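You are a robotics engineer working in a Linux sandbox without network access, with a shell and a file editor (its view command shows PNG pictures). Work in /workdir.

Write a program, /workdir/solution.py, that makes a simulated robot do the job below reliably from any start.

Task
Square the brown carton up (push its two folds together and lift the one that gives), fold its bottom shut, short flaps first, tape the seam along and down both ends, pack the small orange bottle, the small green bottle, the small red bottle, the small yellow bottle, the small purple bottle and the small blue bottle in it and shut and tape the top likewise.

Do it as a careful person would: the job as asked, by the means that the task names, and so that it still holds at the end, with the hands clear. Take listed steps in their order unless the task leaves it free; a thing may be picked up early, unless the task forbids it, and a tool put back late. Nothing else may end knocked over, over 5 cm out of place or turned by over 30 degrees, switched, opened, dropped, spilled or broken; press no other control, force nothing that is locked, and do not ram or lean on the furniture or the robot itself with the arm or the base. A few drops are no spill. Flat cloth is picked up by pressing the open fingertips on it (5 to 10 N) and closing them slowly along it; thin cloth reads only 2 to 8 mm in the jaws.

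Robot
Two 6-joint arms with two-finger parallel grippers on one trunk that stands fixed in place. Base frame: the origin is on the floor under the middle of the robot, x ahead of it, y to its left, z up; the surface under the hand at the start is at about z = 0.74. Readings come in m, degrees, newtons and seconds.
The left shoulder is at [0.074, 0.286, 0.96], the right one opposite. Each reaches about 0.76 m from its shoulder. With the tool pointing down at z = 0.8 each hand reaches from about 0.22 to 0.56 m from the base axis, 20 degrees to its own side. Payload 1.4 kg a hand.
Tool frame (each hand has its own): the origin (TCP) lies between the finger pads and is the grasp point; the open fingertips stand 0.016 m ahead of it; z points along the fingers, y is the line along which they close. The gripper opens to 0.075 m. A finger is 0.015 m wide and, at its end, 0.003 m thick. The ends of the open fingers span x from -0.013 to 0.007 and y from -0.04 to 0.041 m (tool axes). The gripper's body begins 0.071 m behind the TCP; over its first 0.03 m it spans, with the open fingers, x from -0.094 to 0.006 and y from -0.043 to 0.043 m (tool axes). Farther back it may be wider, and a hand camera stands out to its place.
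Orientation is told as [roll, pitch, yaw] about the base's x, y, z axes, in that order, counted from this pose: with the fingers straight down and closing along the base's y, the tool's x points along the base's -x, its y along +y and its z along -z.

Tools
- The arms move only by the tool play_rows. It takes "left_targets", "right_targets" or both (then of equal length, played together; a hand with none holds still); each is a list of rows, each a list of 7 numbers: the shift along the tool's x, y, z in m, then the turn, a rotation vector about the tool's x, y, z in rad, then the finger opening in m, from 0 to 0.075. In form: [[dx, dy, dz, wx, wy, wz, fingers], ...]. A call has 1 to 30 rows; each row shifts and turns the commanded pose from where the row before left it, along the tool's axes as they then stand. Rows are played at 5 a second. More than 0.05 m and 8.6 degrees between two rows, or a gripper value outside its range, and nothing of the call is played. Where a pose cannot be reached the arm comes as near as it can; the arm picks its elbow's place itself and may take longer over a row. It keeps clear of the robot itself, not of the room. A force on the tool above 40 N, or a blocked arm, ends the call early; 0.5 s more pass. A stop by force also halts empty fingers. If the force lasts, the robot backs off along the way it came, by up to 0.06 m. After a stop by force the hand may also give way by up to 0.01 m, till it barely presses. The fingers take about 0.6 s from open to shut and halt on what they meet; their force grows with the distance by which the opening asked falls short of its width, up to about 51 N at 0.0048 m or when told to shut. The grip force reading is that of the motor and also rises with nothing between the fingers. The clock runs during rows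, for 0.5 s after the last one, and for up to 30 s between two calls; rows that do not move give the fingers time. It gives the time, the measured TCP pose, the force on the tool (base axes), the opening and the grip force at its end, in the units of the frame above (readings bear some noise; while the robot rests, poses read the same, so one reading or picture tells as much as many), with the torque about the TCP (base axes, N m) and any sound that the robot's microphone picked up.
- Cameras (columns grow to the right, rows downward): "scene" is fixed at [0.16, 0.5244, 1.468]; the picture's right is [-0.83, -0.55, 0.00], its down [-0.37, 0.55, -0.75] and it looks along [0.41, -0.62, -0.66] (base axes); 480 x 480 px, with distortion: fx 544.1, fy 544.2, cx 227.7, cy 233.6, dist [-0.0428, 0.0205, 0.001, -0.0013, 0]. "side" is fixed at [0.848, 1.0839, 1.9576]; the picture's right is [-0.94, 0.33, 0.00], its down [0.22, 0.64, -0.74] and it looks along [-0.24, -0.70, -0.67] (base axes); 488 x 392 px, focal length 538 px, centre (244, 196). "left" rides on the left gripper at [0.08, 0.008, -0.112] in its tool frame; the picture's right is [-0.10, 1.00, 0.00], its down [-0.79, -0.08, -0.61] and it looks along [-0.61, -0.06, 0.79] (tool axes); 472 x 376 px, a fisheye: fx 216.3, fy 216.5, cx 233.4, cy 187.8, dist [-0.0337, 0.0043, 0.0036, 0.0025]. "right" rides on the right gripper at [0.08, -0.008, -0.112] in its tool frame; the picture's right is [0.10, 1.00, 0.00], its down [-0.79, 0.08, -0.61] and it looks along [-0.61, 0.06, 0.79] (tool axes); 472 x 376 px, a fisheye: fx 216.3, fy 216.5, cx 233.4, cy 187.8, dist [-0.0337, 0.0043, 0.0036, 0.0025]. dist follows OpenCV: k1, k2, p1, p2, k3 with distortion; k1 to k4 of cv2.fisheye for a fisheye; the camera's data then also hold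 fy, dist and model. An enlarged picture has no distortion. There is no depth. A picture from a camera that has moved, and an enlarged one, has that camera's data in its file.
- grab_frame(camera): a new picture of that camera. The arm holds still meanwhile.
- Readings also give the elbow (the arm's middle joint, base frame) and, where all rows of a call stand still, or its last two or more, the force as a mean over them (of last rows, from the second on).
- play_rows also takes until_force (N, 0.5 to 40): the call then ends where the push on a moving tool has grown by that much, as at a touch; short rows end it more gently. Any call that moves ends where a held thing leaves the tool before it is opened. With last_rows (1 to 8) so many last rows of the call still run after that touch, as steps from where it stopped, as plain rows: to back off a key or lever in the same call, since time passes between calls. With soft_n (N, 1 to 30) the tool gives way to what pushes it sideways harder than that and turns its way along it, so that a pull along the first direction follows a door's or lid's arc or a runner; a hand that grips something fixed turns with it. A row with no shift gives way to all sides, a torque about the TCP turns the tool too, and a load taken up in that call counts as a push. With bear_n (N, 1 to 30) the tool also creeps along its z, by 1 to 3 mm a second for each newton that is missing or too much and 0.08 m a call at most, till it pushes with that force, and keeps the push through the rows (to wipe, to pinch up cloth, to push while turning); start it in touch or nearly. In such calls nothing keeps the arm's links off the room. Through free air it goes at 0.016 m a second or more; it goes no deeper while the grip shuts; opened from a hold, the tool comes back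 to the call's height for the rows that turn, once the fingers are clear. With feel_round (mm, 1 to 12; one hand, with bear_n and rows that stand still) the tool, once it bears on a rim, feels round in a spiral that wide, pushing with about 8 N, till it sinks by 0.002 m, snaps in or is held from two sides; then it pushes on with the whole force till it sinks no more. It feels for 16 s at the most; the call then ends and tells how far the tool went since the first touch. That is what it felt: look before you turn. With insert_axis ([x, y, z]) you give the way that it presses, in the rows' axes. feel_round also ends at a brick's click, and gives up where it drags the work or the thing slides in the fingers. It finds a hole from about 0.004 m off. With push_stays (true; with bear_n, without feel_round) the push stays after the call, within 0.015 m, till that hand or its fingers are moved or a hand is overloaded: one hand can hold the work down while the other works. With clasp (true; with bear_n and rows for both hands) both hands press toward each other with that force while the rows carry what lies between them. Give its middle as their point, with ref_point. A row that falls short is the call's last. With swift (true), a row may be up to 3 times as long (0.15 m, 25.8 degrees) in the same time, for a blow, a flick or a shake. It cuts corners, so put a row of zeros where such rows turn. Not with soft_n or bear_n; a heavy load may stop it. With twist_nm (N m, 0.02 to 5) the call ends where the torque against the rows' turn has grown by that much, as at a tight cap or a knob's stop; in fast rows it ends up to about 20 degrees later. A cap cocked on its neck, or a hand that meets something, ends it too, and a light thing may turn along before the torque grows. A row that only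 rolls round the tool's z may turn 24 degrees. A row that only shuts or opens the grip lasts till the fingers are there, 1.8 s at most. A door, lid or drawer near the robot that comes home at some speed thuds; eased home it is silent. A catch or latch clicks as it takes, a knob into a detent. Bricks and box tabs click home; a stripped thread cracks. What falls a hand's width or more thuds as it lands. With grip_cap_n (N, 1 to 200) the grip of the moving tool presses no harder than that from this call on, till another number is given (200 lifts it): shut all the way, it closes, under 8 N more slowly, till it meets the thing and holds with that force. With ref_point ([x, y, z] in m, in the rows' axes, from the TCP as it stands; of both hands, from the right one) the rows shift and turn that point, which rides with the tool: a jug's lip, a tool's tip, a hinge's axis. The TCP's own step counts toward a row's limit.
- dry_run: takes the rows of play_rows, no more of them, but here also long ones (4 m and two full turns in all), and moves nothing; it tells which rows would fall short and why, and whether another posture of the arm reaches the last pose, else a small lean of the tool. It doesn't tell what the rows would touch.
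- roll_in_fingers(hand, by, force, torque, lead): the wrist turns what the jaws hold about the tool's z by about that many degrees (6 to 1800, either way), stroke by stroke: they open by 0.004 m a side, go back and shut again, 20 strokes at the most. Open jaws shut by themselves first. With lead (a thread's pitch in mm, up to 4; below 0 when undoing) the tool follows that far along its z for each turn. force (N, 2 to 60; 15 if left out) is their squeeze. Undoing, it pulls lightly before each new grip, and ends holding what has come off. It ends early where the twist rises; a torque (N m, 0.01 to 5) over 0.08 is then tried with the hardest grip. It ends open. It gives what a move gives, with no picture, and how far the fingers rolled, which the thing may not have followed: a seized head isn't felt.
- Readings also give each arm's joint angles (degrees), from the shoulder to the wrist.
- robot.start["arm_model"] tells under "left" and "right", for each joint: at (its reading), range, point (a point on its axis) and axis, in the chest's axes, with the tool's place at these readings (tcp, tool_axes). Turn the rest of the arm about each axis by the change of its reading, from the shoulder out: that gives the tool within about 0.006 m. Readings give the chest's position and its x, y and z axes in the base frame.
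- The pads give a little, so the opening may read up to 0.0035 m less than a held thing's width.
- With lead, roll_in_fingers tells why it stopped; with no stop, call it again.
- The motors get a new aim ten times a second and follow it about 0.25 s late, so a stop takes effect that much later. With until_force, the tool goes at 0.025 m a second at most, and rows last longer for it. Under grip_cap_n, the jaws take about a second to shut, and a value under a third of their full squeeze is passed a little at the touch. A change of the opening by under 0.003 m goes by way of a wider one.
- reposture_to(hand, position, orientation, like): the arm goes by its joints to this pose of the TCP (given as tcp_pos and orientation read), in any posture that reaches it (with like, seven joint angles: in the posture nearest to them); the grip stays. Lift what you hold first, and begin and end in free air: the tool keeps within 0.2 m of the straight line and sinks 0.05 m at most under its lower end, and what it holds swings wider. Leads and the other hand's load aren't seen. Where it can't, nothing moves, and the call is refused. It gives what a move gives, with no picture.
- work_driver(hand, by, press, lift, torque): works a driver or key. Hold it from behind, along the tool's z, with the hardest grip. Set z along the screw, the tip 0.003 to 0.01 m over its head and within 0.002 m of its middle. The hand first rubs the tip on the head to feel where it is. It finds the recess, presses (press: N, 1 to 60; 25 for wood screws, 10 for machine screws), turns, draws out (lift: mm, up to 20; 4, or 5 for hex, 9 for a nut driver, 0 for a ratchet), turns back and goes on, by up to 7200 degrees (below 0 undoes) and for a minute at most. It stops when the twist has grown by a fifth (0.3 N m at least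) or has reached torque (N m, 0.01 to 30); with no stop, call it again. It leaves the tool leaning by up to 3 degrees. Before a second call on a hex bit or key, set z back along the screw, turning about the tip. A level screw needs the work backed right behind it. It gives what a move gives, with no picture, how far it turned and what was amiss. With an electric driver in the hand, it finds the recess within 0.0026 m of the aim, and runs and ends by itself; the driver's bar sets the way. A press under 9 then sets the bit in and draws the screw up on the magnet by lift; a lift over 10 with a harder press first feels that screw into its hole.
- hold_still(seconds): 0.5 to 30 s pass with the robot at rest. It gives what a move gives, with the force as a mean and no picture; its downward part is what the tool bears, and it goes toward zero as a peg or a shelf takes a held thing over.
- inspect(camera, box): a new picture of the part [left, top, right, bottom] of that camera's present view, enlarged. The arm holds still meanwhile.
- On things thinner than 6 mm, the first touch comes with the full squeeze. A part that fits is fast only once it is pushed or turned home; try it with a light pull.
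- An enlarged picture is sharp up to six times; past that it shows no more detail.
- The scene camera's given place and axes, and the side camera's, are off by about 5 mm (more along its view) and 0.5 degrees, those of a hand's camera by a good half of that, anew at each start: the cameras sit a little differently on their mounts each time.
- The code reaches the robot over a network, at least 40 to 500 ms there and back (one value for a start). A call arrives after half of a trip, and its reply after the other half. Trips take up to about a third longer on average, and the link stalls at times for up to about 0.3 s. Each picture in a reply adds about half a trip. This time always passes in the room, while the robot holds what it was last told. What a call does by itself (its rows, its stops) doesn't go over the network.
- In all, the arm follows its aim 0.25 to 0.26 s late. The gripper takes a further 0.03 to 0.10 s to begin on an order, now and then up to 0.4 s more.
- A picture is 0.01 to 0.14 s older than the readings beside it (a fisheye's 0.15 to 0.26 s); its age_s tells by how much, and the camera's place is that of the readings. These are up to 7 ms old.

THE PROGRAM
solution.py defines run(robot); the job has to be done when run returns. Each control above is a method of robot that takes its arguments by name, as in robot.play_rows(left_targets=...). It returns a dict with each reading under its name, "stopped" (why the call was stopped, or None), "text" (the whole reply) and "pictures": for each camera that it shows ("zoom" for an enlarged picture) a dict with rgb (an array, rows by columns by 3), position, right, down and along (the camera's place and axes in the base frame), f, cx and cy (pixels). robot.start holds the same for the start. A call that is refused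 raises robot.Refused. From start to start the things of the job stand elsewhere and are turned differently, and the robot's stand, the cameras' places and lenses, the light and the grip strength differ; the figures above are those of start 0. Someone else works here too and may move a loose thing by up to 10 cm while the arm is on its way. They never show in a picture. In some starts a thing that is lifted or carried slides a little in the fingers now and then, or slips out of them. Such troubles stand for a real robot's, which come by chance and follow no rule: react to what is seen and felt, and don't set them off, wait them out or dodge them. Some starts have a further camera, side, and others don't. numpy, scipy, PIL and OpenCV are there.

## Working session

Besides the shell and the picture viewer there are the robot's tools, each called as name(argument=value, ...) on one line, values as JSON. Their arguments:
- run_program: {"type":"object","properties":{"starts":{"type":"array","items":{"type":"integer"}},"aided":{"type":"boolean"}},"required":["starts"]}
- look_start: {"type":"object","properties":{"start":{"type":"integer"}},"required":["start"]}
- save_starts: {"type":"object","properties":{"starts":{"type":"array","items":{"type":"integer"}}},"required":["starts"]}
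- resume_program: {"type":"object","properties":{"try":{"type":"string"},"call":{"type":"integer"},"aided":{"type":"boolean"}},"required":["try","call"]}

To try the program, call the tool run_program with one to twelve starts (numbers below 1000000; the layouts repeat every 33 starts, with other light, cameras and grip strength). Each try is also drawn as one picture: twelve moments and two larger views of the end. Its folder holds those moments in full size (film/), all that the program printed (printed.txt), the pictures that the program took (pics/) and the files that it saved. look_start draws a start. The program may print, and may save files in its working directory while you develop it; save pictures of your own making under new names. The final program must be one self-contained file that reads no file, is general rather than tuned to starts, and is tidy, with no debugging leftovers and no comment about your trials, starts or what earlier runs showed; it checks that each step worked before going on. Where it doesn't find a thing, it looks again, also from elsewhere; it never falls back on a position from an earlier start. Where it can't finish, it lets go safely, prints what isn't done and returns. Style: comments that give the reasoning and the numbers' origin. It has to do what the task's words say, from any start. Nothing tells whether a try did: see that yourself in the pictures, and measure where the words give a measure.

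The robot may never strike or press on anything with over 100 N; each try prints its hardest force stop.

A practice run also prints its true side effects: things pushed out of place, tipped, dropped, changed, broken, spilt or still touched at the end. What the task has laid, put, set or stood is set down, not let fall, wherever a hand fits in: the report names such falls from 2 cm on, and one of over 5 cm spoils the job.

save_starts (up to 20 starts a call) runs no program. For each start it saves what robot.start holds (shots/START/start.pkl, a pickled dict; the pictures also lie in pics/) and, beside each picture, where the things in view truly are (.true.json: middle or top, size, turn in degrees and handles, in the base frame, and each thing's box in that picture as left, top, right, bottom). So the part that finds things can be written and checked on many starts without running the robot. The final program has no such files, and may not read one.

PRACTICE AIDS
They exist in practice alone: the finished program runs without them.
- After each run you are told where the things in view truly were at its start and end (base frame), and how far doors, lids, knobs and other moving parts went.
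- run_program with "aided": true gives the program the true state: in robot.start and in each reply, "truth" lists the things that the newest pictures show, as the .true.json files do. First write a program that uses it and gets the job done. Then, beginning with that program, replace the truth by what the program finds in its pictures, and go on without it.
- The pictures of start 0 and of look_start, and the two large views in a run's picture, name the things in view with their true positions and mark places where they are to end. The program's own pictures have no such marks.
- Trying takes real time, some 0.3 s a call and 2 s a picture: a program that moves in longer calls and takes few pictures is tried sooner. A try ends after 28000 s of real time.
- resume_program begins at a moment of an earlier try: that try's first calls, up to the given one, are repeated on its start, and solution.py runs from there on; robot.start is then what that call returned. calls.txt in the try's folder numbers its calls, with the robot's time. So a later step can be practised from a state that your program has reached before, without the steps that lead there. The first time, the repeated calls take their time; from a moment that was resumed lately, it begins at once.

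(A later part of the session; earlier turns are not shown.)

```bash
cd /workdir; cat src/job1.py
```

```text
def check(ok, otherwise):
    if not ok:
        raise Trouble(otherwise)


def reach(hand, p):
    return np.hypot(p[0] - 0.06, p[1] - 0.3 * SIDE[hand])


def aimed(hand, p, lean, turn=0.0):
    return at(p, reaching(hand, p, lean, turn))


def backed(T, by):
    return T @ pose(-by * Z)


# At rest the hands are out of the scene camera's sight, which always stands to the left, and the right one overlooks the bottles.
REST = {"left": aimed("left", vec(0.16, 0.55, 0.98), 15), "right": aimed("right", vec(0.29, -0.38, 0.98), 12, 25)}


def rest(A, *hands):
    for hand in hands:
        A.travel(hand, REST[hand], OPEN)


def overlook(A, S, hand, y, lean=20):
    """Holds the hand's camera over the table. It looks 37 degrees ahead of the fingers, so only an upright hand sees the near edge."""
    A.travel(hand, at(vec(min(S.edge + 0.08, 0.4) + 0.002 * lean, y, 0.94), tool(lean, 0, 100 * (y - 0.3 * SIDE[hand]))), OPEN)


def lookouts(A, S, hand, ys):
    """Yields the cameras to look with: the scene camera and the hand's, again and again from other places."""
    yield from ("scene", hand)
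    for y, lean in zip(ys, (3, 30, 30, 3)):
        overlook(A, S, hand, y, lean)
        yield from ("scene", hand)


def flat(S):
    """Where the flat carton lies: on the table under the middle of its lower long wall, x toward the farther fold."""
    return S.rim @ inv(FLAT)


def find_flat(A, S):
    for name in ("scene", "left"):
        if name in HANDS:
            overlook(A, S, name, 0.1)
        S.rim, S.angles = pose(TABLE * Z, rot(Z, -90)) @ FLAT, np.r_[2, np.zeros(8)]
        S.find(S.view(name))
        try:
            cam = S.look(name, angles=np.zeros(5))[name]
        except Trouble:
            continue
        # The outline is the same half a turn on. The dark slots between the upper flaps lie 0.11 m from one fold only.
        slots = [grid(x + np.linspace(-0.01, 0.01, 21), np.outer((-1, 1), np.linspace(0.07, 0.108, 8)).ravel(), 0.009) for x in (0.028, 0.082)]
        here, there = (sample(cam["light"], project(cam, apply(flat(S), P)).reshape(21, -1, 2)).mean(1) for P in slots)
        if np.median(there) - there.min() > np.median(here) - here.min():
            S.rim = turned(S.rim, apply(flat(S), WIDE * X), Z, 180)
        return
    raise Trouble("the carton is not to be seen")


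def find_gun(A, S):
    for name in lookouts(A, S, "left", (0.3, 0.4, 0.15, 0.1)):
        S.gun = gun_in(S.view(name))
        if S.gun is not None:
            return
    raise Trouble("the tape gun is not to be seen")


def spot_bottles(S, name):
    """Notes the bottles that a new picture shows standing on the table. One that is known counts only near its place."""
    cam, others = S.view(name), gun_solids(S.gun) + S.solids()
    found = [(cap, size, shares) for cap, size, shares in bottles_in(cam) if S.edge - 0.01 < cap[0] < S.edge + 0.45 and
             (name == "scene" or np.linalg.norm(cap - cam["position"]) < 0.42) and room((cap[None] - 0.09 * Z, 0), others) > 0.008]
    score = np.zeros((len(found), len(HUES)))
    for i, (cap, size, shares) in enumerate(found):
        for k, colour in enumerate(HUES):
            if colour in S.bottles:
                score[i, k] = (2 + shares[k]) * (np.linalg.norm(cap - S.bottles[colour]) < 0.035)
            elif colour not in S.packed:
                score[i, k] = shares[k] * (1 - 2 * abs(size - 1))
    seen = {list(HUES)[k]: found[i][:2] for i, k in zip(*linear_sum_assignment(score, maximize=True)) if score[i, k] > 0.1}
    S.bottles.update({colour: cap for colour, (cap, _) in seen.items()})
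    spotted(S, name, cam, seen)  # DBG
    # The cap's size tells its distance from the hand about as well as the arm's reading does.
    return {colour: cam["position"] + (cap - cam["position"]) / np.sqrt(size) for colour, (cap, size) in seen.items()}


def find_bottles(A, S):
    for name in lookouts(A, S, "right", (-0.33, -0.28, -0.1, -0.12)):
        spot_bottles(S, name)
        missing = [colour for colour in HUES if colour not in S.bottles and colour not in S.packed]
        if not missing:
            return
    raise Trouble("the %s bottle is not to be seen standing" % missing[0])


def survey(A, S):
    rest(A, *HANDS)
    S.edge = table_edge(S.view("scene"))
    find_flat(A, S)
    overlook(A, S, "left", 0.27)
    overlook(A, S, "right", -0.15)
    S.edge = table_edge(S.look(*CAMERAS, angles=np.zeros(5))["scene"]) if not MOCK else S.edge
    find_gun(A, S)
    print("   gun", (S.gun[:3, 3] - TRUTH["blue tape gun"]["centre"]).round(3), round(yaw_of(S.gun) - TRUTH["blue tape gun"]["yaw"])) if "blue tape gun" in TRUTH else 0  # DBG
    find_bottles(A, S)


def work_place(S):
    """The rim's level pose while the carton stands: well on the table, and where both wrists keep 15 degrees from their limits."""
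    return pose(vec(np.interp(S.edge, (0.32, 0.4), (0.415, 0.475)), np.interp(S.edge, (0.32, 0.4), (0.02, -0.02)), 0), rot(Z, -155))


def pressing(hand, p):
    """A fingertip on p, as upright as the reach allows."""
    return aimed(hand, p, np.interp(reach(hand, p), (0.42, 0.62), (10, 35)))


def drags(S):
    """The ways on which the flat carton's middle is dragged to lie before the robot, bottom flaps toward it, 50 degrees at a time."""
    start, beside = flat(S) @ pose(WIDE * X), S.gun[1, 3] - 0.085
    end, turn = vec(max(0.48, S.edge + 0.145), np.clip(beside - 0.14, -0.015, 0.075), TABLE), wrap(-88 - yaw_of(start))
    if abs(turn) < 10 and np.abs(end - start[:3, 3]).max() < 0.022:
        return []
    way, count = [], 1 + int(abs(turn) / 50)
    for s in np.linspace(0, 1, 12 * count + 1):
        M = pose(start[:3, 3] + s * (end - start[:3, 3]), rot(Z, yaw_of(start) + s * turn))
        # Its corners swing out as it turns, and have to pass the gun.
        over = apply(M, grid((-0.135, 0.135), (-0.118, 0.118), 0))[:, 1].max() - beside
        way.append(shifted(M, -np.clip(over, 0, 0.2 * min(s, 1 - s)) * Y))
    return [way[12 * k:12 * k + 13] for k in range(count)]


def dragging(hand, way):
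    spot = way[len(way) // 2][1, :3] * SIDE[hand] * 0.085 + 0.01 * Z
    return [pressing(hand, apply(M, spot)) for M in way]


def lay_ready(A, S):
    for _ in range(6):
        if not drags(S):
            return
        for hand in HANDS:
            A.travel(hand, shifted(dragging(hand, drags(S)[0])[0], 0.05 * Z), 0)
        S.look(*HANDS, angles=np.zeros(5))
        for way in drags(S)[:1]:
            poses = {hand: dragging(hand, way) for hand in HANDS}
            A.both(*(shifted(poses[hand][0], 0.02 * Z) for hand in HANDS), speed=0.08)
            A.both(*(poses[hand][0] for hand in HANDS), (-5 * Z, -5 * Z), speed=0.04)
            # The pads grip the card twice as well as the card grips the table, which holds back with half the push.
            A.play({hand: [(b, 0, 2.5 * unit(apply(b, TIP) - apply(a, TIP) + 1e-6) - 5 * Z) for a, b in zip(p, p[1:])] for hand, p in poses.items()})
            state(A, "dragged")  # DBG
            A.ease_off(*HANDS)
            A.both(*(shifted(A.goal[hand], 0.06 * Z) for hand in HANDS), speed=0.08)
            S.rim = way[-1] @ inv(way[0]) @ S.rim
            S.look(*CAMERAS, shift=2.5, turn=12, angles=np.zeros(5))
    raise Trouble("the flat carton does not come along")


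# The point of the tool that goes to the middle of a bottle's cap: the fingertips then reach just past the cap.
CAP_GRIP = vec(0, 0, 0.009)


def cap_grip(A, cap, leans):
    """The roomiest grip on a cap, as upright and as straight from the shoulder as may be."""
    free = A.freedom("right", 0.06)
    grips = [at(cap, reaching("right", cap, lean, turn), CAP_GRIP) for lean in leans for turn in (0, 20, -20, 45, -45)]
    return max(grips, key=lambda T: min(0.02, *((free(U) * vec(1, 1, 1, 0.3)).min() for U in (T, hover(T), shifted(T, 0.02 * Z)))))


def hover(T):
    return shifted(backed(T, 0.05), 0.015 * Z)


def take_bottle(A, S, colour, leans):
    """Grips a bottle by its cap and lifts it. Returns the tool's pose as seen from the bottle's foot."""
    for again in range(6):
        if colour not in S.bottles:
            find_bottles(A, S)
        guess = S.bottles.pop(colour)
        T = cap_grip(A, guess, leans)
        S.bottles[colour] = guess
        A.travel("right", backed(hover(T), 0.03 * (again % 2)), 0.07)
        cap = spot_bottles(S, "right").get(colour)
        if cap is None:
            del S.bottles[colour]
        elif np.linalg.norm(cap - guess) < 0.035:
            T = shifted(T, cap - guess)
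            A.move("right", backed(T, 0.035), speed=0.08)
            A.settle("right")
            A.move("right", T, speed=0.05)
            A.settle("right", 0.003)
            hold = inv(pose(vec(*cap[:2], TABLE))) @ A.read("right")
            if 0.024 < A.fingers("right", 0) < 0.045 or MOCK:
                state(A, "gripped " + colour, ["right"]); S.view("right")  # DBG
                # The closing fingers have drawn the bottle to their middle.
                hold = hold @ pose(inv(hold)[1, 3] * Y)
                del S.bottles[colour]
                A.carry("right", np.c_[apply(inv(hold), grid(0, 0, (0.02, 0.045, 0.07))), np.full(3, 0.024)], weight=1.0, middle=apply(inv(hold), 0.045 * Z))
                A.move("right", shifted(T, 0.025 * Z), speed=0.06)
                return hold
            A.fingers("right", 0.065)
            A.move("right", hover(T))
    raise Trouble("the %s bottle could not be gripped" % colour)


def set_bottle(A, T, opening):
    A.move("right", T, push=-3.5 * Z, speed=0.03)
    state(A, "down", ["right"])  # DBG
    A.carry("right")
    A.ease_off("right")
    A.fingers("right", opening)


def busy(S):
    """Balls that cover what the carton and the right hand sweep below the height of the caps."""
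    ways, W = drags(S), work_place(S)
    last = ways[-1][-1] if ways else flat(S) @ pose(WIDE * X)
    sheet = grid(np.linspace(-0.135, 0.135, 8), np.linspace(-0.118, 0.118, 7), 0.05)
    points = np.vstack([apply(M, sheet) for M in sum(ways, [last])] + [apply(last, grid(np.linspace(0.05, 0.25, 6), np.linspace(-0.19, -0.07, 4), 0.05))])
    balls = [(points, np.zeros(len(points))), (apply(W, [vec(0, 0.05, TABLE)]), [0.158])]
    balls += [body("right", T) for way in ways for T in dragging("right", way)[::3]]
    return [np.concatenate(part) for part in zip(*balls)]


def make_room(A, S):
    """Stands those bottles aside that are in the way, or too far off to be gripped from above."""
    swept = busy(S)

    def spare(cap):
        return min(room(swept, [bottle_solid(cap)]), 0.565 - reach("right", cap))

    for _ in range(9):
        amiss = [colour for colour, cap in S.bottles.items() if spare(cap) < 0.022]
        if not amiss:
            return
        colour = min(amiss, key=lambda c: reach("right", S.bottles[c]))
        hold = take_bottle(A, S, colour, (20, 30, 40, 50, 60))
        origin = A.tip("right")
        free = A.freedom("right", 0.06)

        def holding(foot):
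            return pose(foot, rot(Z, bearing("right", foot) - bearing("right", origin))) @ hold

        def merit(foot):
            apart = min(np.linalg.norm(level(cap - foot)) for cap in S.bottles.values())
            least = min(spare(foot) - 0.015, apart - 0.055, 0.025)
            return (min(least, (free(shifted(holding(foot), 0.025 * Z)) * vec(1, 1, 1, 0.5)).min()) if least > 0 else least - 1) - 0.02 * np.linalg.norm(foot - origin)

        foot = max(grid(S.edge + np.arange(0.05, 0.33, 0.015), np.arange(-0.42, -0.05, 0.015), TABLE), key=merit)
        print("   spot", colour, origin.round(3), foot.round(3), round(merit(foot), 3))  # DBG
        A.travel("right", shifted(holding(foot), 0.025 * Z))
        A.settle("right", 0.004)
        set_bottle(A, holding(foot), 0.065)
        A.move("right", hover(A.goal["right"]), speed=0.08)
        S.bottles[colour] = foot + (TALL - CAP_TALL / 2) * Z
        check(colour in spot_bottles(S, "right"), "the %s bottle does not stand where it was put" % colour)
    raise Trouble("there is no room for the bottles")


def raise_flap(A, S):
    """Bends the upper long bottom flap up, to have a handle on the flat carton."""
    def scoop(p):
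        return at(p, flat(S)[:3, :3] @ rot(X, 28) @ rot(Y, -15) @ DOWN)

    def pin(z):
        return flat(S) @ at(vec(0.128, 0.026, 0.01 + z), rot(X, np.interp(flat(S)[0, 3], (0.46, 0.56), (8, 28))) @ rot(Y, 32) @ axes(-Z, x=-Y))

    def hook(angle, back=0.0, up=0.0):
        """The fingertip just before the flap's edge and a centimetre under it."""
        return scoop(apply(flat(S), vec(0.125, -HIGH / 2 - FLAP * cosd(angle) - back, (FLAP - 0.005) * sind(angle) + up)))

    def lift(angle):
        """The push that overcomes the crease. It is no steeper than the fingertip's friction allows."""
        slope = np.clip(90 - angle, 0, min(42, 2 * angle))
        return LONG_CREASE / FLAP / max(sind(angle + slope), 0.9) * (cosd(slope) * flat(S)[:3, 1] + sind(slope) * Z)

    def arc(poses, angles):
        A.play({"left": [(T, 0, lift(a)) for T, a in zip(poses, angles)], "right": [(A.goal["right"], 0, -13 * Z - 0.7 * level(lift(a))) for a in angles]})

    angle = -S.angles[RIGHT]
    A.travel("left", hook(angle, 0.016, 0.04), 0)
    A.travel("right", pin(0.04), 0)
    S.look(*HANDS, angles=(0, 0, 0, angle / 10, 0))
    A.both(hook(angle, 0.016, 0.02 * (angle < 15)), pin(0.02), speed=0.06)
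    for hand in HANDS:
        A.settle(hand, 0.003)
    if angle < 15:
        # That flap overhangs the short one under it by 4 mm, so a fingertip that stands on the table catches it alone.
        A.both(hook(0, 0.016, 0.003), pin(0), (-2 * Z, -6 * Z), speed=0.04)
        state(A, "planted")  # DBG
        # A leaning finger jams when it is pushed along the table, so the carton is brought to the finger.
        away = flat(S)[:3, 1]
        A.move("right", shifted(A.goal["right"], -0.03 * away), push=-4 * Z - 3 * away, speed=0.03)
        A.both(scoop(A.tip("left")), shifted(A.goal["right"], -A.miss("right")), (4 * away, -13 * Z - away), speed=0.03)
        state(A, "in")  # DBG
        angles = np.r_[0:16, 16:33:2]
        arc([shifted(A.goal["left"], FLAP * (sind(a) * Z + (1 - cosd(a)) * away)) for a in angles], 0.7 * angles)
        S.rim, angle = shifted(S.rim, -0.008 * away), 22
    else:
        A.move("right", pin(0), push=-13 * Z, speed=0.04)
    # The flap stays well behind the hand, and the fingertip would go over its edge, so the hand looks after each part of the arc.
    for _ in range(9):
        S.angles[RIGHT] = -angle
        S.look("left", shift=1, turn=3, angles=(0, 0, 0, 12, 0))
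        state(A, "arc")  # DBG
        if S.angles[RIGHT] < -102:
            break
        angles = np.linspace(-S.angles[RIGHT], min(15 - 1.25 * S.angles[RIGHT], 114), 9)[2:]
        arc([hook(a) for a in angles], angles - 4)
        angle = angles[-1] - 6
    A.robot.hold_still(seconds=6)
    A.play({"left": [(hook(a), 0, lift(a) * (a - 60) / 60) for a in range(100, 59, -8)], "right": A.path("right", push=-8 * Z)})
    A.move("left", hook(60, 0.03, 0.03), speed=0.08)
    A.ease_off("right")
    A.move("right", shifted(A.goal["right"], 0.07 * Z), speed=0.08)
    S.angles[RIGHT] *= 0.55
    S.look(*HANDS, angles=(0, 0, 0, 15, 0))
    check(S.angles[RIGHT] < -50, "the flap has not come up")


def flap_grip(angle):
    """The right hand's grip on the raised flap of the flat carton, seen from the middle of that flap's crease."""
    return pose(0.047 * X, rot(X, angle)) @ at(vec(0, CARD / 2, 0.028), rot(Y, 38) @ axes(-Z, x=X))


def crease(square, side):
    """The middle of a long flap's crease, seen from the rim."""
    return pose(side * WIDE * vec(cosd(square), sind(square), 0))


def pinch(A, hand, T):
    """Goes along the fingers to T and grips a flap."""
    A.move(hand, backed(T, 0.04), speed=0.08)
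    A.settle(hand, 0.003)
    A.move(hand, T, speed=0.06)
    A.settle(hand, 0.003)
    check(0.001 < A.fingers(hand, 0) < 0.005, "the %s hand has missed the flap" % hand)
    state(A, "pinched", [hand])  # DBG


def square_up(A, S):
    rest(A, "left")
    A.travel("right", backed(S.rim @ crease(2, 1) @ flap_grip(S.angles[RIGHT]), 0.06), 0.04)
    S.look("scene", "right", angles=(0, 0, 0, 8, 0))
    pinch(A, "right", S.rim @ crease(2, 1) @ flap_grip(S.angles[RIGHT]))
    start, raised, W, poses = flat(S) @ pose(WIDE * X), S.angles[RIGHT], work_place(S), []
    for s in np.linspace(0, 1, 12):
        middle = start[:3, 3] + s * (W[:3, 3] + vec(0.025, 0.045, 0) - start[:3, 3])
        middle[2] = TABLE + 0.015 + (HIGH / 2 + FLAP) * sind(90 * s)
        S.rim = pose(middle, rot(Z, yaw_of(start) + s * wrap(-160 - yaw_of(start))) @ rot(X, 90 - 90 * s)) @ pose(HIGH / 2 * Z)
        poses.append(S.rim @ crease(2, 1) @ flap_grip(raised))
    A.move("right", poses, speed=0.1, spin=25)
    S.rim = shifted(S.rim, -0.01 * Z)
    A.move("right", shifted(poses[-1], -0.01 * Z), speed=0.04)
    A.settle("right")
    state(A, "stood", ["right"])  # DBG
    # Between the short flaps a strip of the other long flap, 0.05 m wide, now stands free.
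    other = at(vec(0.047, -CARD / 2, 0.033), rot(Y, 36) @ axes(-Z, x=X))
    A.travel("left", backed(S.rim @ crease(2, -1) @ other, 0.06), 0.04)
    S.look("scene", "left", angles=(1, 0, 0, 5, 0), lift=0.8)
    pinch(A, "left", S.rim @ crease(2, -1) @ other)
    rim, end = S.rim, shifted(W, (TABLE + HIGH + FLAP + 0.005) * Z)
    grips = {hand: inv(rim @ crease(2, -SIDE[hand])) @ A.goal[hand] for hand in HANDS}

    def draw(squares, rims, force):
        A.follow({hand: [(K @ crease(a, -SIDE[hand]) @ grips[hand], 0, -SIDE[hand] * force * min(1, a / 15) * K[:3, :3] @ vec(-sind(a), cosd(a), 0))
                         for a, K in zip(squares, rims)] for hand in HANDS})
        state(A, "drawn")  # DBG

    for squares in np.linspace(4, 135, 36).reshape(3, -1):
        draw(squares, [blend(rim, end, min(a / 90, 1)) for a in squares], 5)
    zoom(A.robot, "scene", rim[:3, 3], 0.2)  # DBG
    A.robot.hold_still(seconds=20)
    draw(np.linspace(130, 90, 10), [end] * 10, 0)
    S.rim, S.angles[0] = end, 90
    A.both(*(shifted(A.goal[hand], -0.005 * Z) for hand in HANDS), (-Z, -Z), speed=0.03)
    A.fingers("left", 0.04)
    A.move("left", backed(A.goal["left"], 0.06))
    S.look("scene", "left")
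    A.travel("left", shifted(A.goal["left"], 0.15 * Y))
    hinge = S.rim @ crease(S.angles[0], 1)
    T = A.goal["right"]
    A.move("right", [turned(T, hinge[:3, 3], hinge[:3, 0], a) for a in np.linspace(0, 15 - raised, 10)], push=-3 * Z)
    state(A, "straight", ["right"])  # DBG
    A.move("right", turned(T, hinge[:3, 3], hinge[:3, 0], -raised))
    A.fingers("right", 0.05)
    A.move("right", backed(A.goal["right"], 0.06))
    S.angles[RIGHT] = 0
    S.look("scene", "right")
    state(A, "square", [])  # DBG


STEPS = [survey, make_room, lay_ready, raise_flap, square_up]
```

```bash
cd /workdir; cat src/job2.py
```

```text
# The gun as balls, and the two grips on its handle. Only the second leaves the wrist room for the whole stroke.
GUN_BALLS = np.array([(*p, 0.031) for p in ROLL + ring(0.027, n=6)] + [(0.1, -0.025, 0, 0.028)] +
                     [(0.138, -0.045, z, 0.016) for z in (-0.014, 0.014)] + [(x, -0.018, 0, 0.017) for x in (-0.05, -0.08, -0.11, -0.14)])
CARRY_GRIP = at(vec(-0.052, -0.018, -0.018), rot(Y, -25) @ DOWN)
WORK_GRIP = at(vec(-0.047, -0.018, -0.018), rot(Z, 180) @ DOWN)
GUN_WEIGHT = 4.3


def gun_stand(S):
    """Where the gun lies ready: at the table's edge, turned so far that the wrist gets round to the working grip."""
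    p = vec(max(S.edge + 0.035, 0.27), min(0.27, S.gun_home[1, 3] - 0.045), TABLE + GUN_HEIGHT)
    return at(p, rot(Z, bearing("left", p) + 72), level(WORK_GRIP[:3, 3]))


def take_gun(A, S, grip):
    for _ in range(5):
        guess = S.gun
        A.travel("left", shifted(guess @ grip, 0.1 * Z), 0.06)
        S.gun = gun_in(S.view("left"))
        if S.gun is None:
            S.gun = guess
            find_gun(A, S)
        elif (gap(S.gun, guess) < vec(0.025, 12)).all():
            T = S.gun @ grip
            print("   gun", (S.gun[:3, 3] - TRUTH["blue tape gun"]["centre"]).round(3), round(yaw_of(S.gun) - TRUTH["blue tape gun"]["yaw"])) if not MOCK else 0  # DBG
            A.move("left", backed(T, 0.045), speed=0.08)
            A.settle("left")
            A.move("left", T, speed=0.06)
            A.settle("left")
            if 0.019 < A.fingers("left", 0) < 0.026 or MOCK:
                lay, S.gun = S.gun, None
                A.carry("left", np.c_[apply(inv(grip), GUN_BALLS[:, :3]), GUN_BALLS[:, 3]], weight=GUN_WEIGHT, middle=apply(inv(grip), 0.02 * X))
                A.move("left", shifted(T, 0.03 * Z), speed=0.06)
                state(A, "lifted", ["left"])  # DBG
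                return lay
            A.fingers("left", 0.06)
    raise Trouble("the tape gun could not be gripped")


def put_gun(A, S, G, grip):
    A.point["left"] = TIP
    A.travel("left", shifted(G @ grip, 0.025 * Z))
    A.settle("left", 0.003)
    A.move("left", G @ grip, push=-GUN_WEIGHT * Z, speed=0.03)
    A.carry("left")
    A.push["left"] = NONE
    A.ease_off("left")
    A.fingers("left", 0.06)
    state(A, "put", ["left"])  # DBG
    S.gun = G
    A.move("left", backed(G @ grip, 0.07), speed=0.08)


def ready_gun(A, S):
    S.gun_home = take_gun(A, S, CARRY_GRIP)
    put_gun(A, S, gun_stand(S), CARRY_GRIP)


def return_gun(A, S):
    take_gun(A, S, CARRY_GRIP)
    put_gun(A, S, S.gun_home, CARRY_GRIP)
    rest(A, *HANDS)


def facing(flap, angle):
    return OUT[flap] * cosd(angle) + Z * sind(angle)


def flap_point(flap, angle, along, depth, off):
    """A point at off over a flap's outer face, seen from the rim."""
    hinge = LONG * OUT[flap] - CARD * Z + along * Y if flap < RIGHT else WIDE * OUT[flap] + along * X
    return hinge + depth * facing(flap, angle + 90) + (CARD + off) * facing(flap, angle)


class Fold:
    """A fingertip's work on one flap. lean gives the tool's axes, seen from the rim, for each angle of the flap."""

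    def __init__(self, S, hand, flap, along, depth, lean, finger=0.0):
        self.S, self.A, self.hand, self.other = S, S.arms, hand, HANDS[hand == "left"]
        self.flap, self.aim, self.spot, self.lean, self.finger = flap, vec(along, depth), vec(along, depth), lean, finger
        self.opening, self.rest = min(2 * abs(finger), OPEN), 0.0

    def corner(self, angle):
        return TIP + vec(-0.005 * np.tanh(4 * facing(self.flap, angle) @ self.lean(angle)[:, 0]), self.finger, 0)

    def place(self, angle, off=0.0):
        return self.S.rim @ at(flap_point(self.flap, angle, *self.spot, off), self.lean(angle), self.corner(angle))

    def force(self, angle, brace):
        moment = (SHORT_CREASE if self.flap < RIGHT else LONG_CREASE) * np.clip(0.3 + (angle - self.rest) / (20 + self.rest / 2), 0, 1)
        # A push that slants downward helps to keep the carton in its place. With no hand to brace it, it has to be nearly plumb.
        way = np.clip(angle + 15, 0 if brace else 76, 90)
        return -moment / self.spot[1] / cosd(way - angle) * self.S.rim[:3, :3] @ facing(self.flap, way)

    def touching(self):
        """Where the fingertip is on the flap, and the flap's angle that follows from it."""
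        p = apply(inv(self.S.rim) @ self.A.read(self.hand), self.corner(self.S.angles[self.flap])) - flap_point(self.flap, 0, 0, 0, -CARD)
        depth = np.hypot(p @ OUT[self.flap], p[2])
        return vec(p[1] if self.flap < RIGHT else p[0], depth), atan2d(-p @ OUT[self.flap], p[2]) + np.degrees(CARD / depth)

    def come(self, *cameras):
        self.spot = self.aim
        self.A.travel(self.hand, shifted(self.place(self.S.angles[self.flap], 0.028), 0.01 * Z), self.opening)
        self.S.look(self.hand, *cameras, shift=1, turn=4)

    def land(self, weight, brace):
        A, self.rest = self.A, self.S.angles[self.flap]
        A.move(self.hand, [self.place(self.rest, off) for off in (0.016, 0.006)], speed=0.06)
        A.settle(self.hand)
        state(A, "ready %d" % self.flap)  # DBG
        A.play({self.hand: A.path(self.hand, self.place(self.rest), push=self.force(self.rest, brace)),
                self.other: A.path(self.other, push=-weight * Z - brace * level(self.force(self.rest, brace)))})

    def bend(self, end, weight=0.0, brace=0.0):
        """Bends the flap to end. The other hand bears down with weight, and meets the share brace of the sideways push."""
        A, S, angle = self.A, self.S, self.S.angles[self.flap]
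        if not A.push[self.hand].any():
            self.land(weight, brace)
        # Under this load the wrists' play lets the flap stay up to 25 degrees behind the readings, so the hand looks after each part of the arc.
        for _ in range(8):
            angles = np.linspace(angle, min(angle + 28, end + 3), 7)[2:]
            A.play({self.hand: [(self.place(a), self.opening, self.force(a, brace)) for a in angles],
                    self.other: [(A.goal[self.other], A.grip[self.other], -weight * Z - brace * level(self.force(a, brace))) for a in angles]})
            S.angles[self.flap] = self.touching()[1]
            S.look(self.hand, shift=0.7, turn=3, angles=np.where(np.arange(5) == self.flap, 8, 2))
            spot, angle = self.touching()
            state(A, "fold %.0f %.0f %s" % (angles[-1], angle, (spot * 1000).round()))  # DBG
            self.spot, S.angles[self.flap] = spot + np.clip(self.aim - spot, -0.003, 0.003), angle
            check(0.018 < spot[1] < FLAP + 0.004, "the fingertip has slid off its place on the flap")
            if angle > end - 4 or end - 10 < angle < angles[0]:
                break
        if not MOCK: zoom(A.robot, "scene", self.S.rim[:3, 3], 0.16)  # DBG
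        check(angle > end - 10, "the flap does not go down")
        folded(self.S, self.flap, end)  # DBG
        return abs(spot[1] - self.aim[1])

    def release(self):
        """Follows the flap up till it has sprung back, to a good half of its angle, and lifts off."""
        angle, push = self.S.angles[self.flap], self.A.push[self.hand]
        self.S.angles[self.flap] = 0.55 * angle
        self.A.play({self.hand: [(self.place(angle * (0.5 + s / 2)), self.opening, s * s * push) for s in np.linspace(0.9, 0, 9)]})
        self.A.move(self.hand, shifted(self.place(angle / 2, 0.012), 0.008 * Z), speed=0.06)

    def shut(self, weight, brace):
        """Bends the flap flat with an open hand, whose other finger has to land on the opposite flap."""
        for _ in range(4):
            if self.bend(92, weight, brace) < 0.008:
                return
            self.release()
            self.come()
        raise Trouble("the fingers do not come down on both flaps")


def from_left(lean):
    """The tool's axes, seen from the rim, when it leans to the left with its camera on that side."""
    return rot(X, lean) @ axes(-Z, x=-Y)


def fold_short(A, S):
    """Folds the short flaps in, and leaves one finger of the left hand standing on each."""
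    far = Fold(S, "left", FAR, -0.005, 0.043, lambda a: rot(Y, 8 - a / 11) @ from_left(32 - a / 22), 0.0375)

    def anchor():
        return S.rim @ at(flap_point(FAR, S.angles[FAR], 0.008, 0.02, -CARD / 2), far.lean(0))

    # A crease takes ten times the force that slides the carton, so the left hand holds the far end meanwhile.
    A.travel("left", backed(anchor(), 0.08), 0.06)
    S.look("scene", "left")
    pinch(A, "left", anchor())
    near = Fold(S, "right", NEAR, 0.026, 0.031, lambda a: rot(Z, 160) @ tool(54 - a / 25, a / 30 - 22, 108), -0.0385)
    near.come("scene")
    near.bend(92, 0, 1)
    A.fingers("left", OPEN)
    A.move("left", far.place(S.angles[FAR], 0.018), speed=0.08)
    S.look("left", shift=0.7, turn=4)
    far.shut(5, 0.8)


def fold_long(A, S):
    """Folds the long flaps over the short ones, and leaves one finger of the right hand standing on each."""
    back = S.rim[:3, 0]
    A.both(None, [shifted(A.goal["right"], d) for d in (0.01 * Z + 0.008 * back, 0.025 * Z + 0.07 * back)], (-7 * Z, NONE))
    # A fingertip grips only within 38 degrees of a face's normal, so it comes upright as its flap goes down.
    right = Fold(S, "right", RIGHT, 0.013, 0.04, lambda a: rot(Z, 160) @ tool(8 - a / 20, np.interp(a, (0, 50, 88), (-54, -50, -27)), np.interp(a, (50, 88), (-40, 7))))
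    right.come()
    right.bend(48, 7, 0.9)
    # From here on the long flap keeps the short ones down.
    A.both(None, None, (-6 * Z, 0.8 * right.force(48, 0)))
    A.move("left", backed(A.goal["left"], 0.09), speed=0.08)
    right.bend(90)
    A.move("right", push=-12 * Z)
    state(A, "right down")  # DBG
    left = Fold(S, "left", LEFT, 0.044, 0.042, lambda a: rot(Y, a / 4) @ from_left(np.interp(a, (20, 90), (55, 29))) @ rot(Z, 25))
    left.come()
    left.bend(90, 12, 0.8)
    # The right hand lets its flap rise and takes it down again with open fingers, so that the second one lands on the left flap.
    A.move("right", push=-5 * Z)
    right.release()
    both = Fold(S, "right", RIGHT, -0.06, 0.036, lambda a: rot(Z, 238) @ rot(Y, -34) @ DOWN, -0.037)
    both.come()
    both.bend(90, 8, 0.6)
    A.both(None, None, (-3 * Z, -13 * Z))
    A.move("left", shifted(A.goal["left"], 0.04 * Z), speed=0.04)
    state(A, "held")  # DBG


def tape(A, S):
    """Rolls one strip up the near end, along the seam and down the far end, while the right hand holds the carton down."""
    take_gun(A, S, WORK_GRIP)
    A.point["left"] = apply(inv(WORK_GRIP), ROLLER)
    S.look("scene", "right", shift=0.7, turn=4, angles=(1, 0, 0, 3, 3))
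    seam = S.rim @ pose(NONE, rot(Z, 180))
    ahead, end = seam[:3, 0], LONG + CARD + 0.012

    def gun(s, z, lean, y=0.0):
        return seam @ at(vec(s, y, z), rot(Y, lean) @ np.column_stack([-Z, -X, Y]), ROLLER) @ WORK_GRIP

    def where(tag):  # DBG
        state(A, "%s %s" % (tag, apply(inv(seam), A.tip("left")).round(3)), ["left"])  # DBG

    A.travel("left", gun(-end - 0.03, -0.06, -15))
    A.move("left", gun(-end - 0.01, -0.06, -15), speed=0.05)
    A.settle("left")
    A.both(gun(-end, -0.06, -15), None, (5.5 * ahead, -13 * Z - 3 * ahead), speed=0.02)
    where("wall")  # DBG
    if not MOCK: zoom(A.robot, "scene", apply(seam, -0.08 * X), 0.13)  # DBG
    for z in (-0.035, -0.01):
        A.follow({"left": A.path("left", gun(-end, z, -15), push=5.5 * ahead + Z, speed=0.025)}, "left", normal=ahead)
        where("up")  # DBG
    A.both(gun(-end, 0.018, -12), None, (2.5 * ahead + Z, -13 * Z), speed=0.025)
    where("edge")  # DBG
    A.move("left", gun(-0.07, 0.022, -12), push=ahead, speed=0.03)
    A.trim["left"] = level(A.trim["left"])
    A.move("left", gun(-0.066, 0.016, -10), push=ahead - 8 * Z, speed=0.02)
    where("top")  # DBG
    A.follow({"left": A.path("left", gun(-0.052, 0.016, -10), push=2 * ahead - 9 * Z, speed=0.02)}, "left", normal=Z)
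    where("top")  # DBG
    if not MOCK: zoom(A.robot, "scene", apply(seam, -0.05 * X), 0.13)  # DBG
    # The roller and the tape now hold the flaps, and the right hand makes way.
    A.ease_off("right")
    A.move("right", backed(A.goal["right"], 0.04), speed=0.05)
    hold = seam @ at(vec(-0.02, -0.04, CARD), rot(Z, 70) @ rot(Y, -28) @ DOWN)
    A.travel("right", shifted(hold, 0.03 * Z - 0.08 * seam[:3, 1]), 0)
    for s, lean in ((-0.01, 5), (0.03, 15), (0.066, 52)):
        A.follow({"left": A.path("left", gun(s, 0.016, lean), push=2 * ahead - 8 * Z, speed=0.03, spin=15)}, "left", normal=Z)
        where("top")  # DBG
    A.travel("right", shifted(hold, 0.015 * Z))
    A.settle("right", 0.003)
    A.move("right", hold, push=-14 * Z, speed=0.03)
    A.move("left", [gun(0.085, 0.014, 52), gun(end + 0.006, 0.008, 52)], push=2 * ahead - 3 * Z, speed=0.03)
    where("over")  # DBG
    A.move("left", gun(end + 0.004, -0.012, 52), push=-2 * Z, speed=0.03)
    A.trim["left"] = NONE
    A.both(gun(end, -0.018, 52), None, (-6 * ahead - 2 * Z, -14 * Z + 3 * ahead), speed=0.02)
    where("far")  # DBG
    for z in (-0.045, -0.07, -0.09):
        A.follow({"left": A.path("left", gun(end, z, 54), push=-6 * ahead - 2 * Z, speed=0.03)}, "left", normal=ahead)
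        where("down")  # DBG
    # Drawn away from the wall with the gun tipped back, the tape runs over the blade.
    A.both(gun(end + 0.02, -0.09, 45), None, (NONE, -14 * Z), speed=0.03, spin=20)
    for s, lean in ((0.04, 30), (0.06, 15), (0.08, 0), (0.1, -15)):
        where("off")  # DBG
        if "snap" not in A.heard:
            A.move("left", gun(end + s, -0.095, lean), speed=0.03, spin=20)
    where("off")  # DBG
    A.heard = ""
    A.ease_off("right")
    A.move("right", backed(A.goal["right"], 0.05), speed=0.06)
    rest(A, "right")
    put_gun(A, S, gun_stand(S), WORK_GRIP)
    for e in (ahead, -ahead):  # DBG
        if not MOCK: A.travel("right", viewpoint(A, "right", S.rim[:3, 3] + 0.085 * e - 0.04 * Z, e), OPEN); S.view("right")  # DBG
    if not MOCK: rest(A, *HANDS); zoom(A.robot, "scene", S.rim[:3, 3], 0.13)  # DBG


def clasp(A, S, depth, end, roll=0.0, squeeze=4.5):
    """Takes the carton between the hands at depth under its rim, rolls it about that line, and brings it to the level pose end.

    The two fingertips of the open left hand turn it; the shut right hand is the bearing on the other side.
    """
    def middle():
        return pose(apply(S.rim, -depth * Z), axes(Z, y=-S.rim[:3, 1]))

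    def hands(M, s, off=0.0):
        wall = (WIDE + CARD + off) * Y
        return (M @ at(wall + off * Z, rot(Y, roll * (s - 0.5)) @ rot(X, -54) @ axes(-Z, x=Y), TIP - 0.005 * X),
                M @ at(off * Z - wall, rot(Y, roll * (s - 0.5) / 5 - 24) @ rot(X, 48) @ axes(-Z, x=Y), TIP + 0.005 * X))

    for hand, T, opening in zip(HANDS, hands(middle(), 0, 0.03), (OPEN, 0)):
        A.travel(hand, T, opening)
    S.look(*CAMERAS, angles=(1, 2, 2, 2, 2))
    start = middle()
    A.both(*(shifted(T, -0.01 * Z) for T in hands(start, 0, 0.01)), speed=0.06)
    for hand in HANDS:
        A.settle(hand, 0.003)
    A.both(*hands(start, 0), np.outer((-1, 1), squeeze * start[:3, 1]), speed=0.02)
    state(A, "clasped")  # DBG
    grip, paths = inv(start) @ S.rim, {hand: [] for hand in HANDS}
    for s, lift in [(0, 0.004), (0, 0.008)] + [(s, 0.012) for s in np.linspace(0, 1, 21)] + [(1, 0.006), (1, 0), (1, -0.004)]:
        M = blend(start, shifted(end, start[2, 3] * Z), s)
        S.rim = M @ pose(NONE, rot(Y, roll * s)) @ grip
        S.seat()
        for hand, T in zip(HANDS, hands(shifted(middle(), lift * bool(roll) * Z), s)):
            paths[hand].append((T, A.grip[hand], -SIDE[hand] * squeeze * M[:3, 1]))
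    for part in (slice(0, 9), slice(9, 16), slice(16, 23), slice(23, None)):
        A.follow({hand: path[part] for hand, path in paths.items()}, *HANDS, normal=end[:3, 1])
        if not MOCK: zoom(A.robot, "scene", start[:3, 3], 0.16)  # DBG
        state(A, "rolled")  # DBG
    A.ease_off(*HANDS)
    A.both(*hands(middle(), 1, 0.03), speed=0.05)


def turn_over(A, S):
    """Stands the carton on its taped end, by two quarter turns: that is as far as the left wrist rolls."""
    S.rim, S.angles = S.rim @ pose(-HIGH * Z, rot(Y, 180)), np.r_[180 - S.angles[0], np.zeros(4), np.full(4, 90)]
    for depth in (0.056, 0.045):
        clasp(A, S, depth, work_place(S) @ pose(NONE, rot(Z, 180)), -90)
    rest(A, "left")
    S.look("scene", "right")


# Where the bottles' feet go, seen from the rim: 3 to 4 mm from the walls, and the corners first, which leaves the middle 13 mm a side.
SLOTS = [(-0.055, -0.031), (-0.055, 0.031), (0.055, -0.031), (0.055, 0.031), (0, -0.031), (0, 0.027)]


def stow(A, S, hold, slot):
    """Stands the held bottle in the carton. The hand only fits near the middle, so the bottle leans that way till it is let go."""
    def holding(foot, tilt, yaw):
        return S.rim @ pose(foot + (CARD - HIGH + ROUND * sind(np.hypot(*tilt))) * Z, rot(X, tilt[0]) @ rot(Y, tilt[1]) @ rot(Z, yaw - yaw_of(hold))) @ hold

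    def merit(foot, tilt, yaw):
        T = holding(foot, tilt, yaw)
        return min(room(body("right", shifted(T, 0.006 * Z), 0.036), walls), margin("right", shifted(T, 0.06 * Z)) / 1500) - 0.0005 * np.hypot(*tilt)

    foot, entry, walls = vec(*slot, 0), vec(0.3 * slot[0], 0.75 * slot[1], 0), S.solids()
    tilts = grid(np.arange(-10, 11, 2.5), np.arange(-10, 11, 2.5), 0)[:, :2]
    tilt, yaw = max(((t, yaw) for t in tilts for yaw in (0, -20, 20, -40, 40, 80)), key=lambda c: merit(foot, *c))
    first = max(tilts, key=lambda t: merit(entry, t, yaw))
    print("   stow", slot, tilt, yaw, first, round(merit(foot, tilt, yaw) * 1000))  # DBG
    # Over the flaps the arm reaches only with the bottle leaning toward it.
    A.travel("right", holding(entry + 0.2 * Z, (-6, 22), yaw))
    S.look("scene", "right", shift=1, turn=4, angles=(1, 2, 2, 2, 2))
    A.move("right", [holding(entry + 0.2 * Z, (-6, 22), yaw), holding(entry + 0.122 * Z, first / 2 + (0, 6), yaw)], speed=0.08)
    S.look("right", shift=0.5, turn=2, angles=(0, 1, 1, 1, 1))
    A.move("right", holding(entry + 0.118 * Z, first / 2 + (0, 6), yaw), speed=0.05)
    A.settle("right")
    for T in (holding(entry + 0.07 * Z, first, yaw), holding(entry + 0.012 * Z, first, yaw), holding(foot + 0.008 * Z, tilt, yaw)):
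        A.follow({"right": A.path("right", T, speed=0.05)}, "right")
        state(A, "in", ["right"])  # DBG
    set_bottle(A, holding(foot, tilt, yaw), 0.044)
    A.move("right", [shifted(A.goal["right"], 0.025 * Z), holding(entry + 0.11 * Z, (0, 6), yaw)], speed=0.06)
    S.view("right"); stowed(S)  # DBG


def pack(A, S):
    for colour, slot in zip(HUES, SLOTS):
        if colour not in S.packed:
            stow(A, S, take_bottle(A, S, colour, (12, 20, 28)), slot)
            S.packed.append(colour)
    rest(A, "right")


STEPS += [ready_gun, fold_short, fold_long, tape, turn_over, pack, fold_short, fold_long, tape, return_gun]
```

```bash
cd /workdir; cat src/dbg.py src/devrun.py; cat tools/dev; ls tools; cat tools/mm
```

```text
# ---- practice helpers ----
import pickle, time
np.set_printoptions(precision=4, suppress=True, linewidth=200)
TRUTH = {}
def truth(r):
    for t in r.get('truth', []): TRUTH.pop(t['name'], None); TRUTH[t['name']] = t
    return {t['name']: t for t in r.get('truth', [])}
def zoom(robot, cam, P, half=0.15):
    c = robot.start['pictures'].get(cam) if cam in ('scene', 'side') else None
    if c is None:
        c = CAMS.get(cam) if cam in ('scene', 'side') else None
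    if c is None:
        c = CAMS[cam] = robot.grab_frame(camera=cam)['pictures'][cam]
    q = project(c, P); h = c['f'] * half / np.linalg.norm(np.asarray(P) - c['position'])
    H, W = c['rgb'].shape[:2]
    q = np.clip(q, h, [W - h, H - h])
    r = robot.inspect(camera=cam, box=[int(max(q[0] - h, 0)), int(max(q[1] - h, 0)), int(min(q[0] + h, W)), int(min(q[1] + h, H))])
    return r
CAMS = {}
def state(A, tag='', hands=HANDS, r=None):
    t = TRUTH
    s = '%s #%d' % (tag, A.robot.n)
    for h in hands:
        e = -A.miss(h) * 1000
        w = np.degrees(rotvec(A.read(h)[:3, :3] @ A.goal[h][:3, :3].T))
        s += ' | %s e(%.0f %.0f %.0f; %.0f %.0f %.0f) F(%.1f %.1f %.1f) w%.1f' % (h[0], *e, *w, *A.force(h), A.width(h) * 1000)
    c = truth(A.last).get('brown carton')
    if c: s += ' | C %s y%.0f t%.0f' % (c['centre'], c.get('yaw', 999), c.get('tilt', 999))
    for n, v in sorted(truth(A.last).items()):
        if 'wall' in n and ' W' not in s: s += ' W%.0f' % (180 - v['now'] if 'back' in n else v['now'])
        if 'flap' in n and abs(v['now']) > 2: s += ' %s%.0f' % (''.join(w[0] for w in n.split()[2:]).replace('bf', 'B').replace('tf', 'T'), v['now'])
    g = t.get('blue tape gun')
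    if g and abs(g['centre'][2] - 0.769) > 0.001: s += ' | G %s y%.0f t%.0f' % (g['centre'], g['yaw'], g['tilt'])
    for l in A.last['text'].split('\n'):
        if not l.startswith(('left_', 'right_', 'chest', 'time_s', 'stop', 'left hand out', 'right hand out')) and 'joints allow' not in l: s += '\n      > ' + l
    print(s)
import os
RUNNO = int(os.path.basename(os.getcwd()).split('_')[0]) if '/runs/' in os.getcwd() else 0
STARTNO = int(os.getcwd().split('start')[-1].split('_')[0]) if RUNNO else 0
VAR = STARTNO // 33 % 4
class Logged:
    def __init__(s, robot):
        s.r = robot; s.start = robot.start; s.Refused = robot.Refused; s.f = open('log.pkl', 'wb'); s.A = s.S = None; s.n = 0; s.stage = None
    def __getattr__(s, name):
        def call(**k):
            r = getattr(s.r, name)(**k); s.n += 1
            truth(r)
            pickle.dump(dict(name=name, args=k, n=s.n, wall=time.time(), stage=s.stage, reply={a: b for a, b in r.items() if a != 'pictures'}, arms=s.A and {k: v for k, v in vars(s.A).items() if k not in ('robot', 'last', 'things')}, truth=TRUTH, sight=s.S and {k: v for k, v in vars(s.S).items() if k not in ('arms', 'views')}), s.f); s.f.flush()
            return r
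        return call
def begin(robot):
    import json, glob
    for f in glob.glob('/workdir/shots/%d/pics/*.true.json' % (STARTNO % 33)): truth({'truth': json.load(open(f))['things']})
    robot = Logged(robot); truth(robot.start); robot.A = Arms(robot); robot.S = Sight(robot.A); first = None
    if robot.start['time_s'] > 0:
        for p in sorted(glob.glob('/workdir/runs/*_start%d/marks.pkl' % STARTNO)):
            for l in pickle.load(open(p, 'rb')):
                if abs(l['time'] - robot.start['time_s']) < 2.5 and np.abs(np.subtract(l['pos'], robot.start['left_tcp_pos'] + robot.start['right_tcp_pos'])).max() < 0.004:
                    vars(robot.A).update(l['arms']); TRUTH.update(l['truth']); vars(robot.S).update(l['sight']); robot.n = l['n']; first = l['stage']
        assert first, 'no mark'
    return robot, robot.A, robot.S, first
MARKS = []
def mark(A, stage):
    import copy
    r = A.robot; A.last = r.hold_still(seconds=0.5)
    MARKS.append(copy.deepcopy(dict(n=r.n, stage=stage, time=A.last['time_s'], pos=list(A.last['left_tcp_pos']) + list(A.last['right_tcp_pos']), truth=TRUTH,
        arms={k: v for k, v in vars(A).items() if k not in ('robot', 'last', 'things')}, sight={k: v for k, v in vars(r.S).items() if k != 'arms'})))
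    pickle.dump(MARKS, open('marks.pkl', 'wb')); print('== %s @%d t=%.0f' % (stage, r.n, A.last['time_s']))
def spotted(S, name, cam, seen):
    print('  spot#%d %s' % (S.arms.robot.n, name), *['%s(%.0f %.0f; %.2f)' % (c[0], *(p - TRUTH['small %s bottle' % c]['centre'])[:2] * 1000, s) for c, (p, s) in seen.items() if 'small %s bottle' % c in TRUTH])
import sys, builtins
_out = open('out.txt', 'w') if RUNNO else sys.stdout
def print(*a, **k): builtins.print(*a, **k, file=_out, flush=True)
MOCK = False

def skew(): return ([90] + [180 - v['now'] if 'back' in n else v['now'] for n, v in TRUTH.items() if 'wall' in n])[-1]
def rim():
    c = TRUTH['brown carton']; R = rot(Z, c['yaw']); w = skew()
    return pose(c['centre'] + R @ vec(0.055 * cosd(w), 0.0018 + 0.055 * sind(w), 0.0625), R)
def report(S, cams, good):
    W = S.solids(); c = TRUTH.get('brown carton', dict(centre=NONE, yaw=0)); T = min((W[6][0], W[9][0]), key=lambda T: np.linalg.norm(T[:3, 3] - c['centre']))
    print('  look#%d %s q%s K(%.3f %.3f %.3f; %.0f) %s err(%.0f %.0f %.0f; %.0f)' % (S.arms.robot.n, ''.join(n[0] for n in cams), np.round(good, 2), *S.rim[:3, 3], atan2d(S.rim[1, 0], S.rim[0, 0]), ' '.join('%.0f' % a for a in S.angles), *(T[:3, 3] - c['centre']) * 1000, wrap(2 * (atan2d(T[1, 0], T[0, 0]) - c['yaw'])) / 2),
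          *[S.arms.off[n].round(1) for n in cams if n in HANDS])
    s = np.linspace(-1, 1, 9); o = np.ones(9); P = np.vstack([np.c_[s, -o, o], np.c_[o, -o, -s], np.c_[-s, -o, -o], np.c_[-o, -o, s]])
    for n, cam in cams.items():
        cam = S.corrected(n, cam); im = cam['rgb'][:, :, ::-1].copy()
        for T, h in W: cv2.polylines(im, [((project(cam, apply(T, P * h)) - .5) * 16).astype(np.int32)], True, (0, 255, 0), 1, cv2.LINE_AA, 4)
        cv2.imwrite('L%03d_%s.png' % (S.arms.robot.n, n), cv2.addWeighted(im, 0.45, cam['rgb'][:, :, ::-1].copy(), 0.55, 0))
def viewpoint(A, hand, P, normal, n=1500):
    rng = np.random.default_rng(1); free = A.freedom(hand, 0.075); best = (-9, ik(hand, A.goal[hand]))
    for i in range(n):
        q = np.clip(best[1] + rng.normal(size=6) * rng.choice([5, 15, 40]), *LIMITS.T); T = fk(hand, q); d = apply(T, vec(0.08, 0, -0.112)) - P
        v = -unit(d) @ T[:3, :3]
        s = min(unit(d) @ normal, 0.75) + 3 * min(v @ vec(-0.2, 0, 0.98) - 0.85, 0) - 2 * abs(np.linalg.norm(d) - 0.2)
        if s > best[0] and free(T).min() > 0.03: best = s, q
    return fk(hand, best[1])
def folded(S, flap, end):
    if MOCK: return
    which = 'top' if S.packed else 'bottom'
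    a = sorted(v['now'] for n, v in TRUTH.items() if which + ' flap' in n and (('left' in n or 'right' in n) == (flap < 3)))
    if 'truth' in S.arms.last and a[flap % 2] < end - 22: raise Trouble('TRUE flap %d at %s' % (flap, a))
def stowed(S):
    print('   packed', *['%s(%.0f %.0f %.0f; t%.0f)' % (n.split()[1][0], *apply(inv(S.rim), v['centre']) * 1000, v.get('tilt', 0)) for n, v in TRUTH.items() if 'bottle' in n and np.abs(apply(inv(S.rim), v['centre'])[:2]).max() < 0.08])


def run(robot):
    robot, A, S, first = begin(robot)
    names = ['%d%s' % (i, s.__name__) for i, s in enumerate(STEPS)]
    try:
        for name, step in list(zip(names, STEPS))[int(''.join(c for c in first if c.isdigit())) if first else 0:STOP]:
            mark(A, name); step(A, S)
        mark(A, '%dnext' % min(STOP, len(STEPS)))
    except Exception as t:
        import traceback; print('TROUBLE', t if isinstance(t, Trouble) else traceback.format_exc()); state(A, 'end')
        if not MOCK: zoom(robot, 'scene', vec(0.42, 0.03, 0.82), 0.22); robot.grab_frame(camera='left'); robot.grab_frame(camera='right')
STOP = 5
#!/bin/bash
# dev [STOP]: build the practice program
cd /workdir; sed -i "s/^STOP = .*/STOP = ${1:-99}/" src/devrun.py; tools/mk base.py see.py dbg.py job1.py job2.py devrun.py
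a.py
an.py
b.py
bt.py
c.py
cam.py
dev
ed.py
fitc.py
fl.py
gaps.py
h.py
jq.py
last
lay.py
looks
mk
mm
mock.py
mont.py
o
off.py
opt.py
ov.py
pk.py
q.py
redo.py
show
t.py
t2.py
tr.py
vis.py
#!/bin/bash
# mm a b : two mocks side by side (SKIP=1 jumps over the squaring)
cd /workdir/tools; for n in "$@"; do python3 mock.py $n > /tmp/m$n 2>&1 & done; wait; for n in "$@"; do cat /tmp/m$n; done
```

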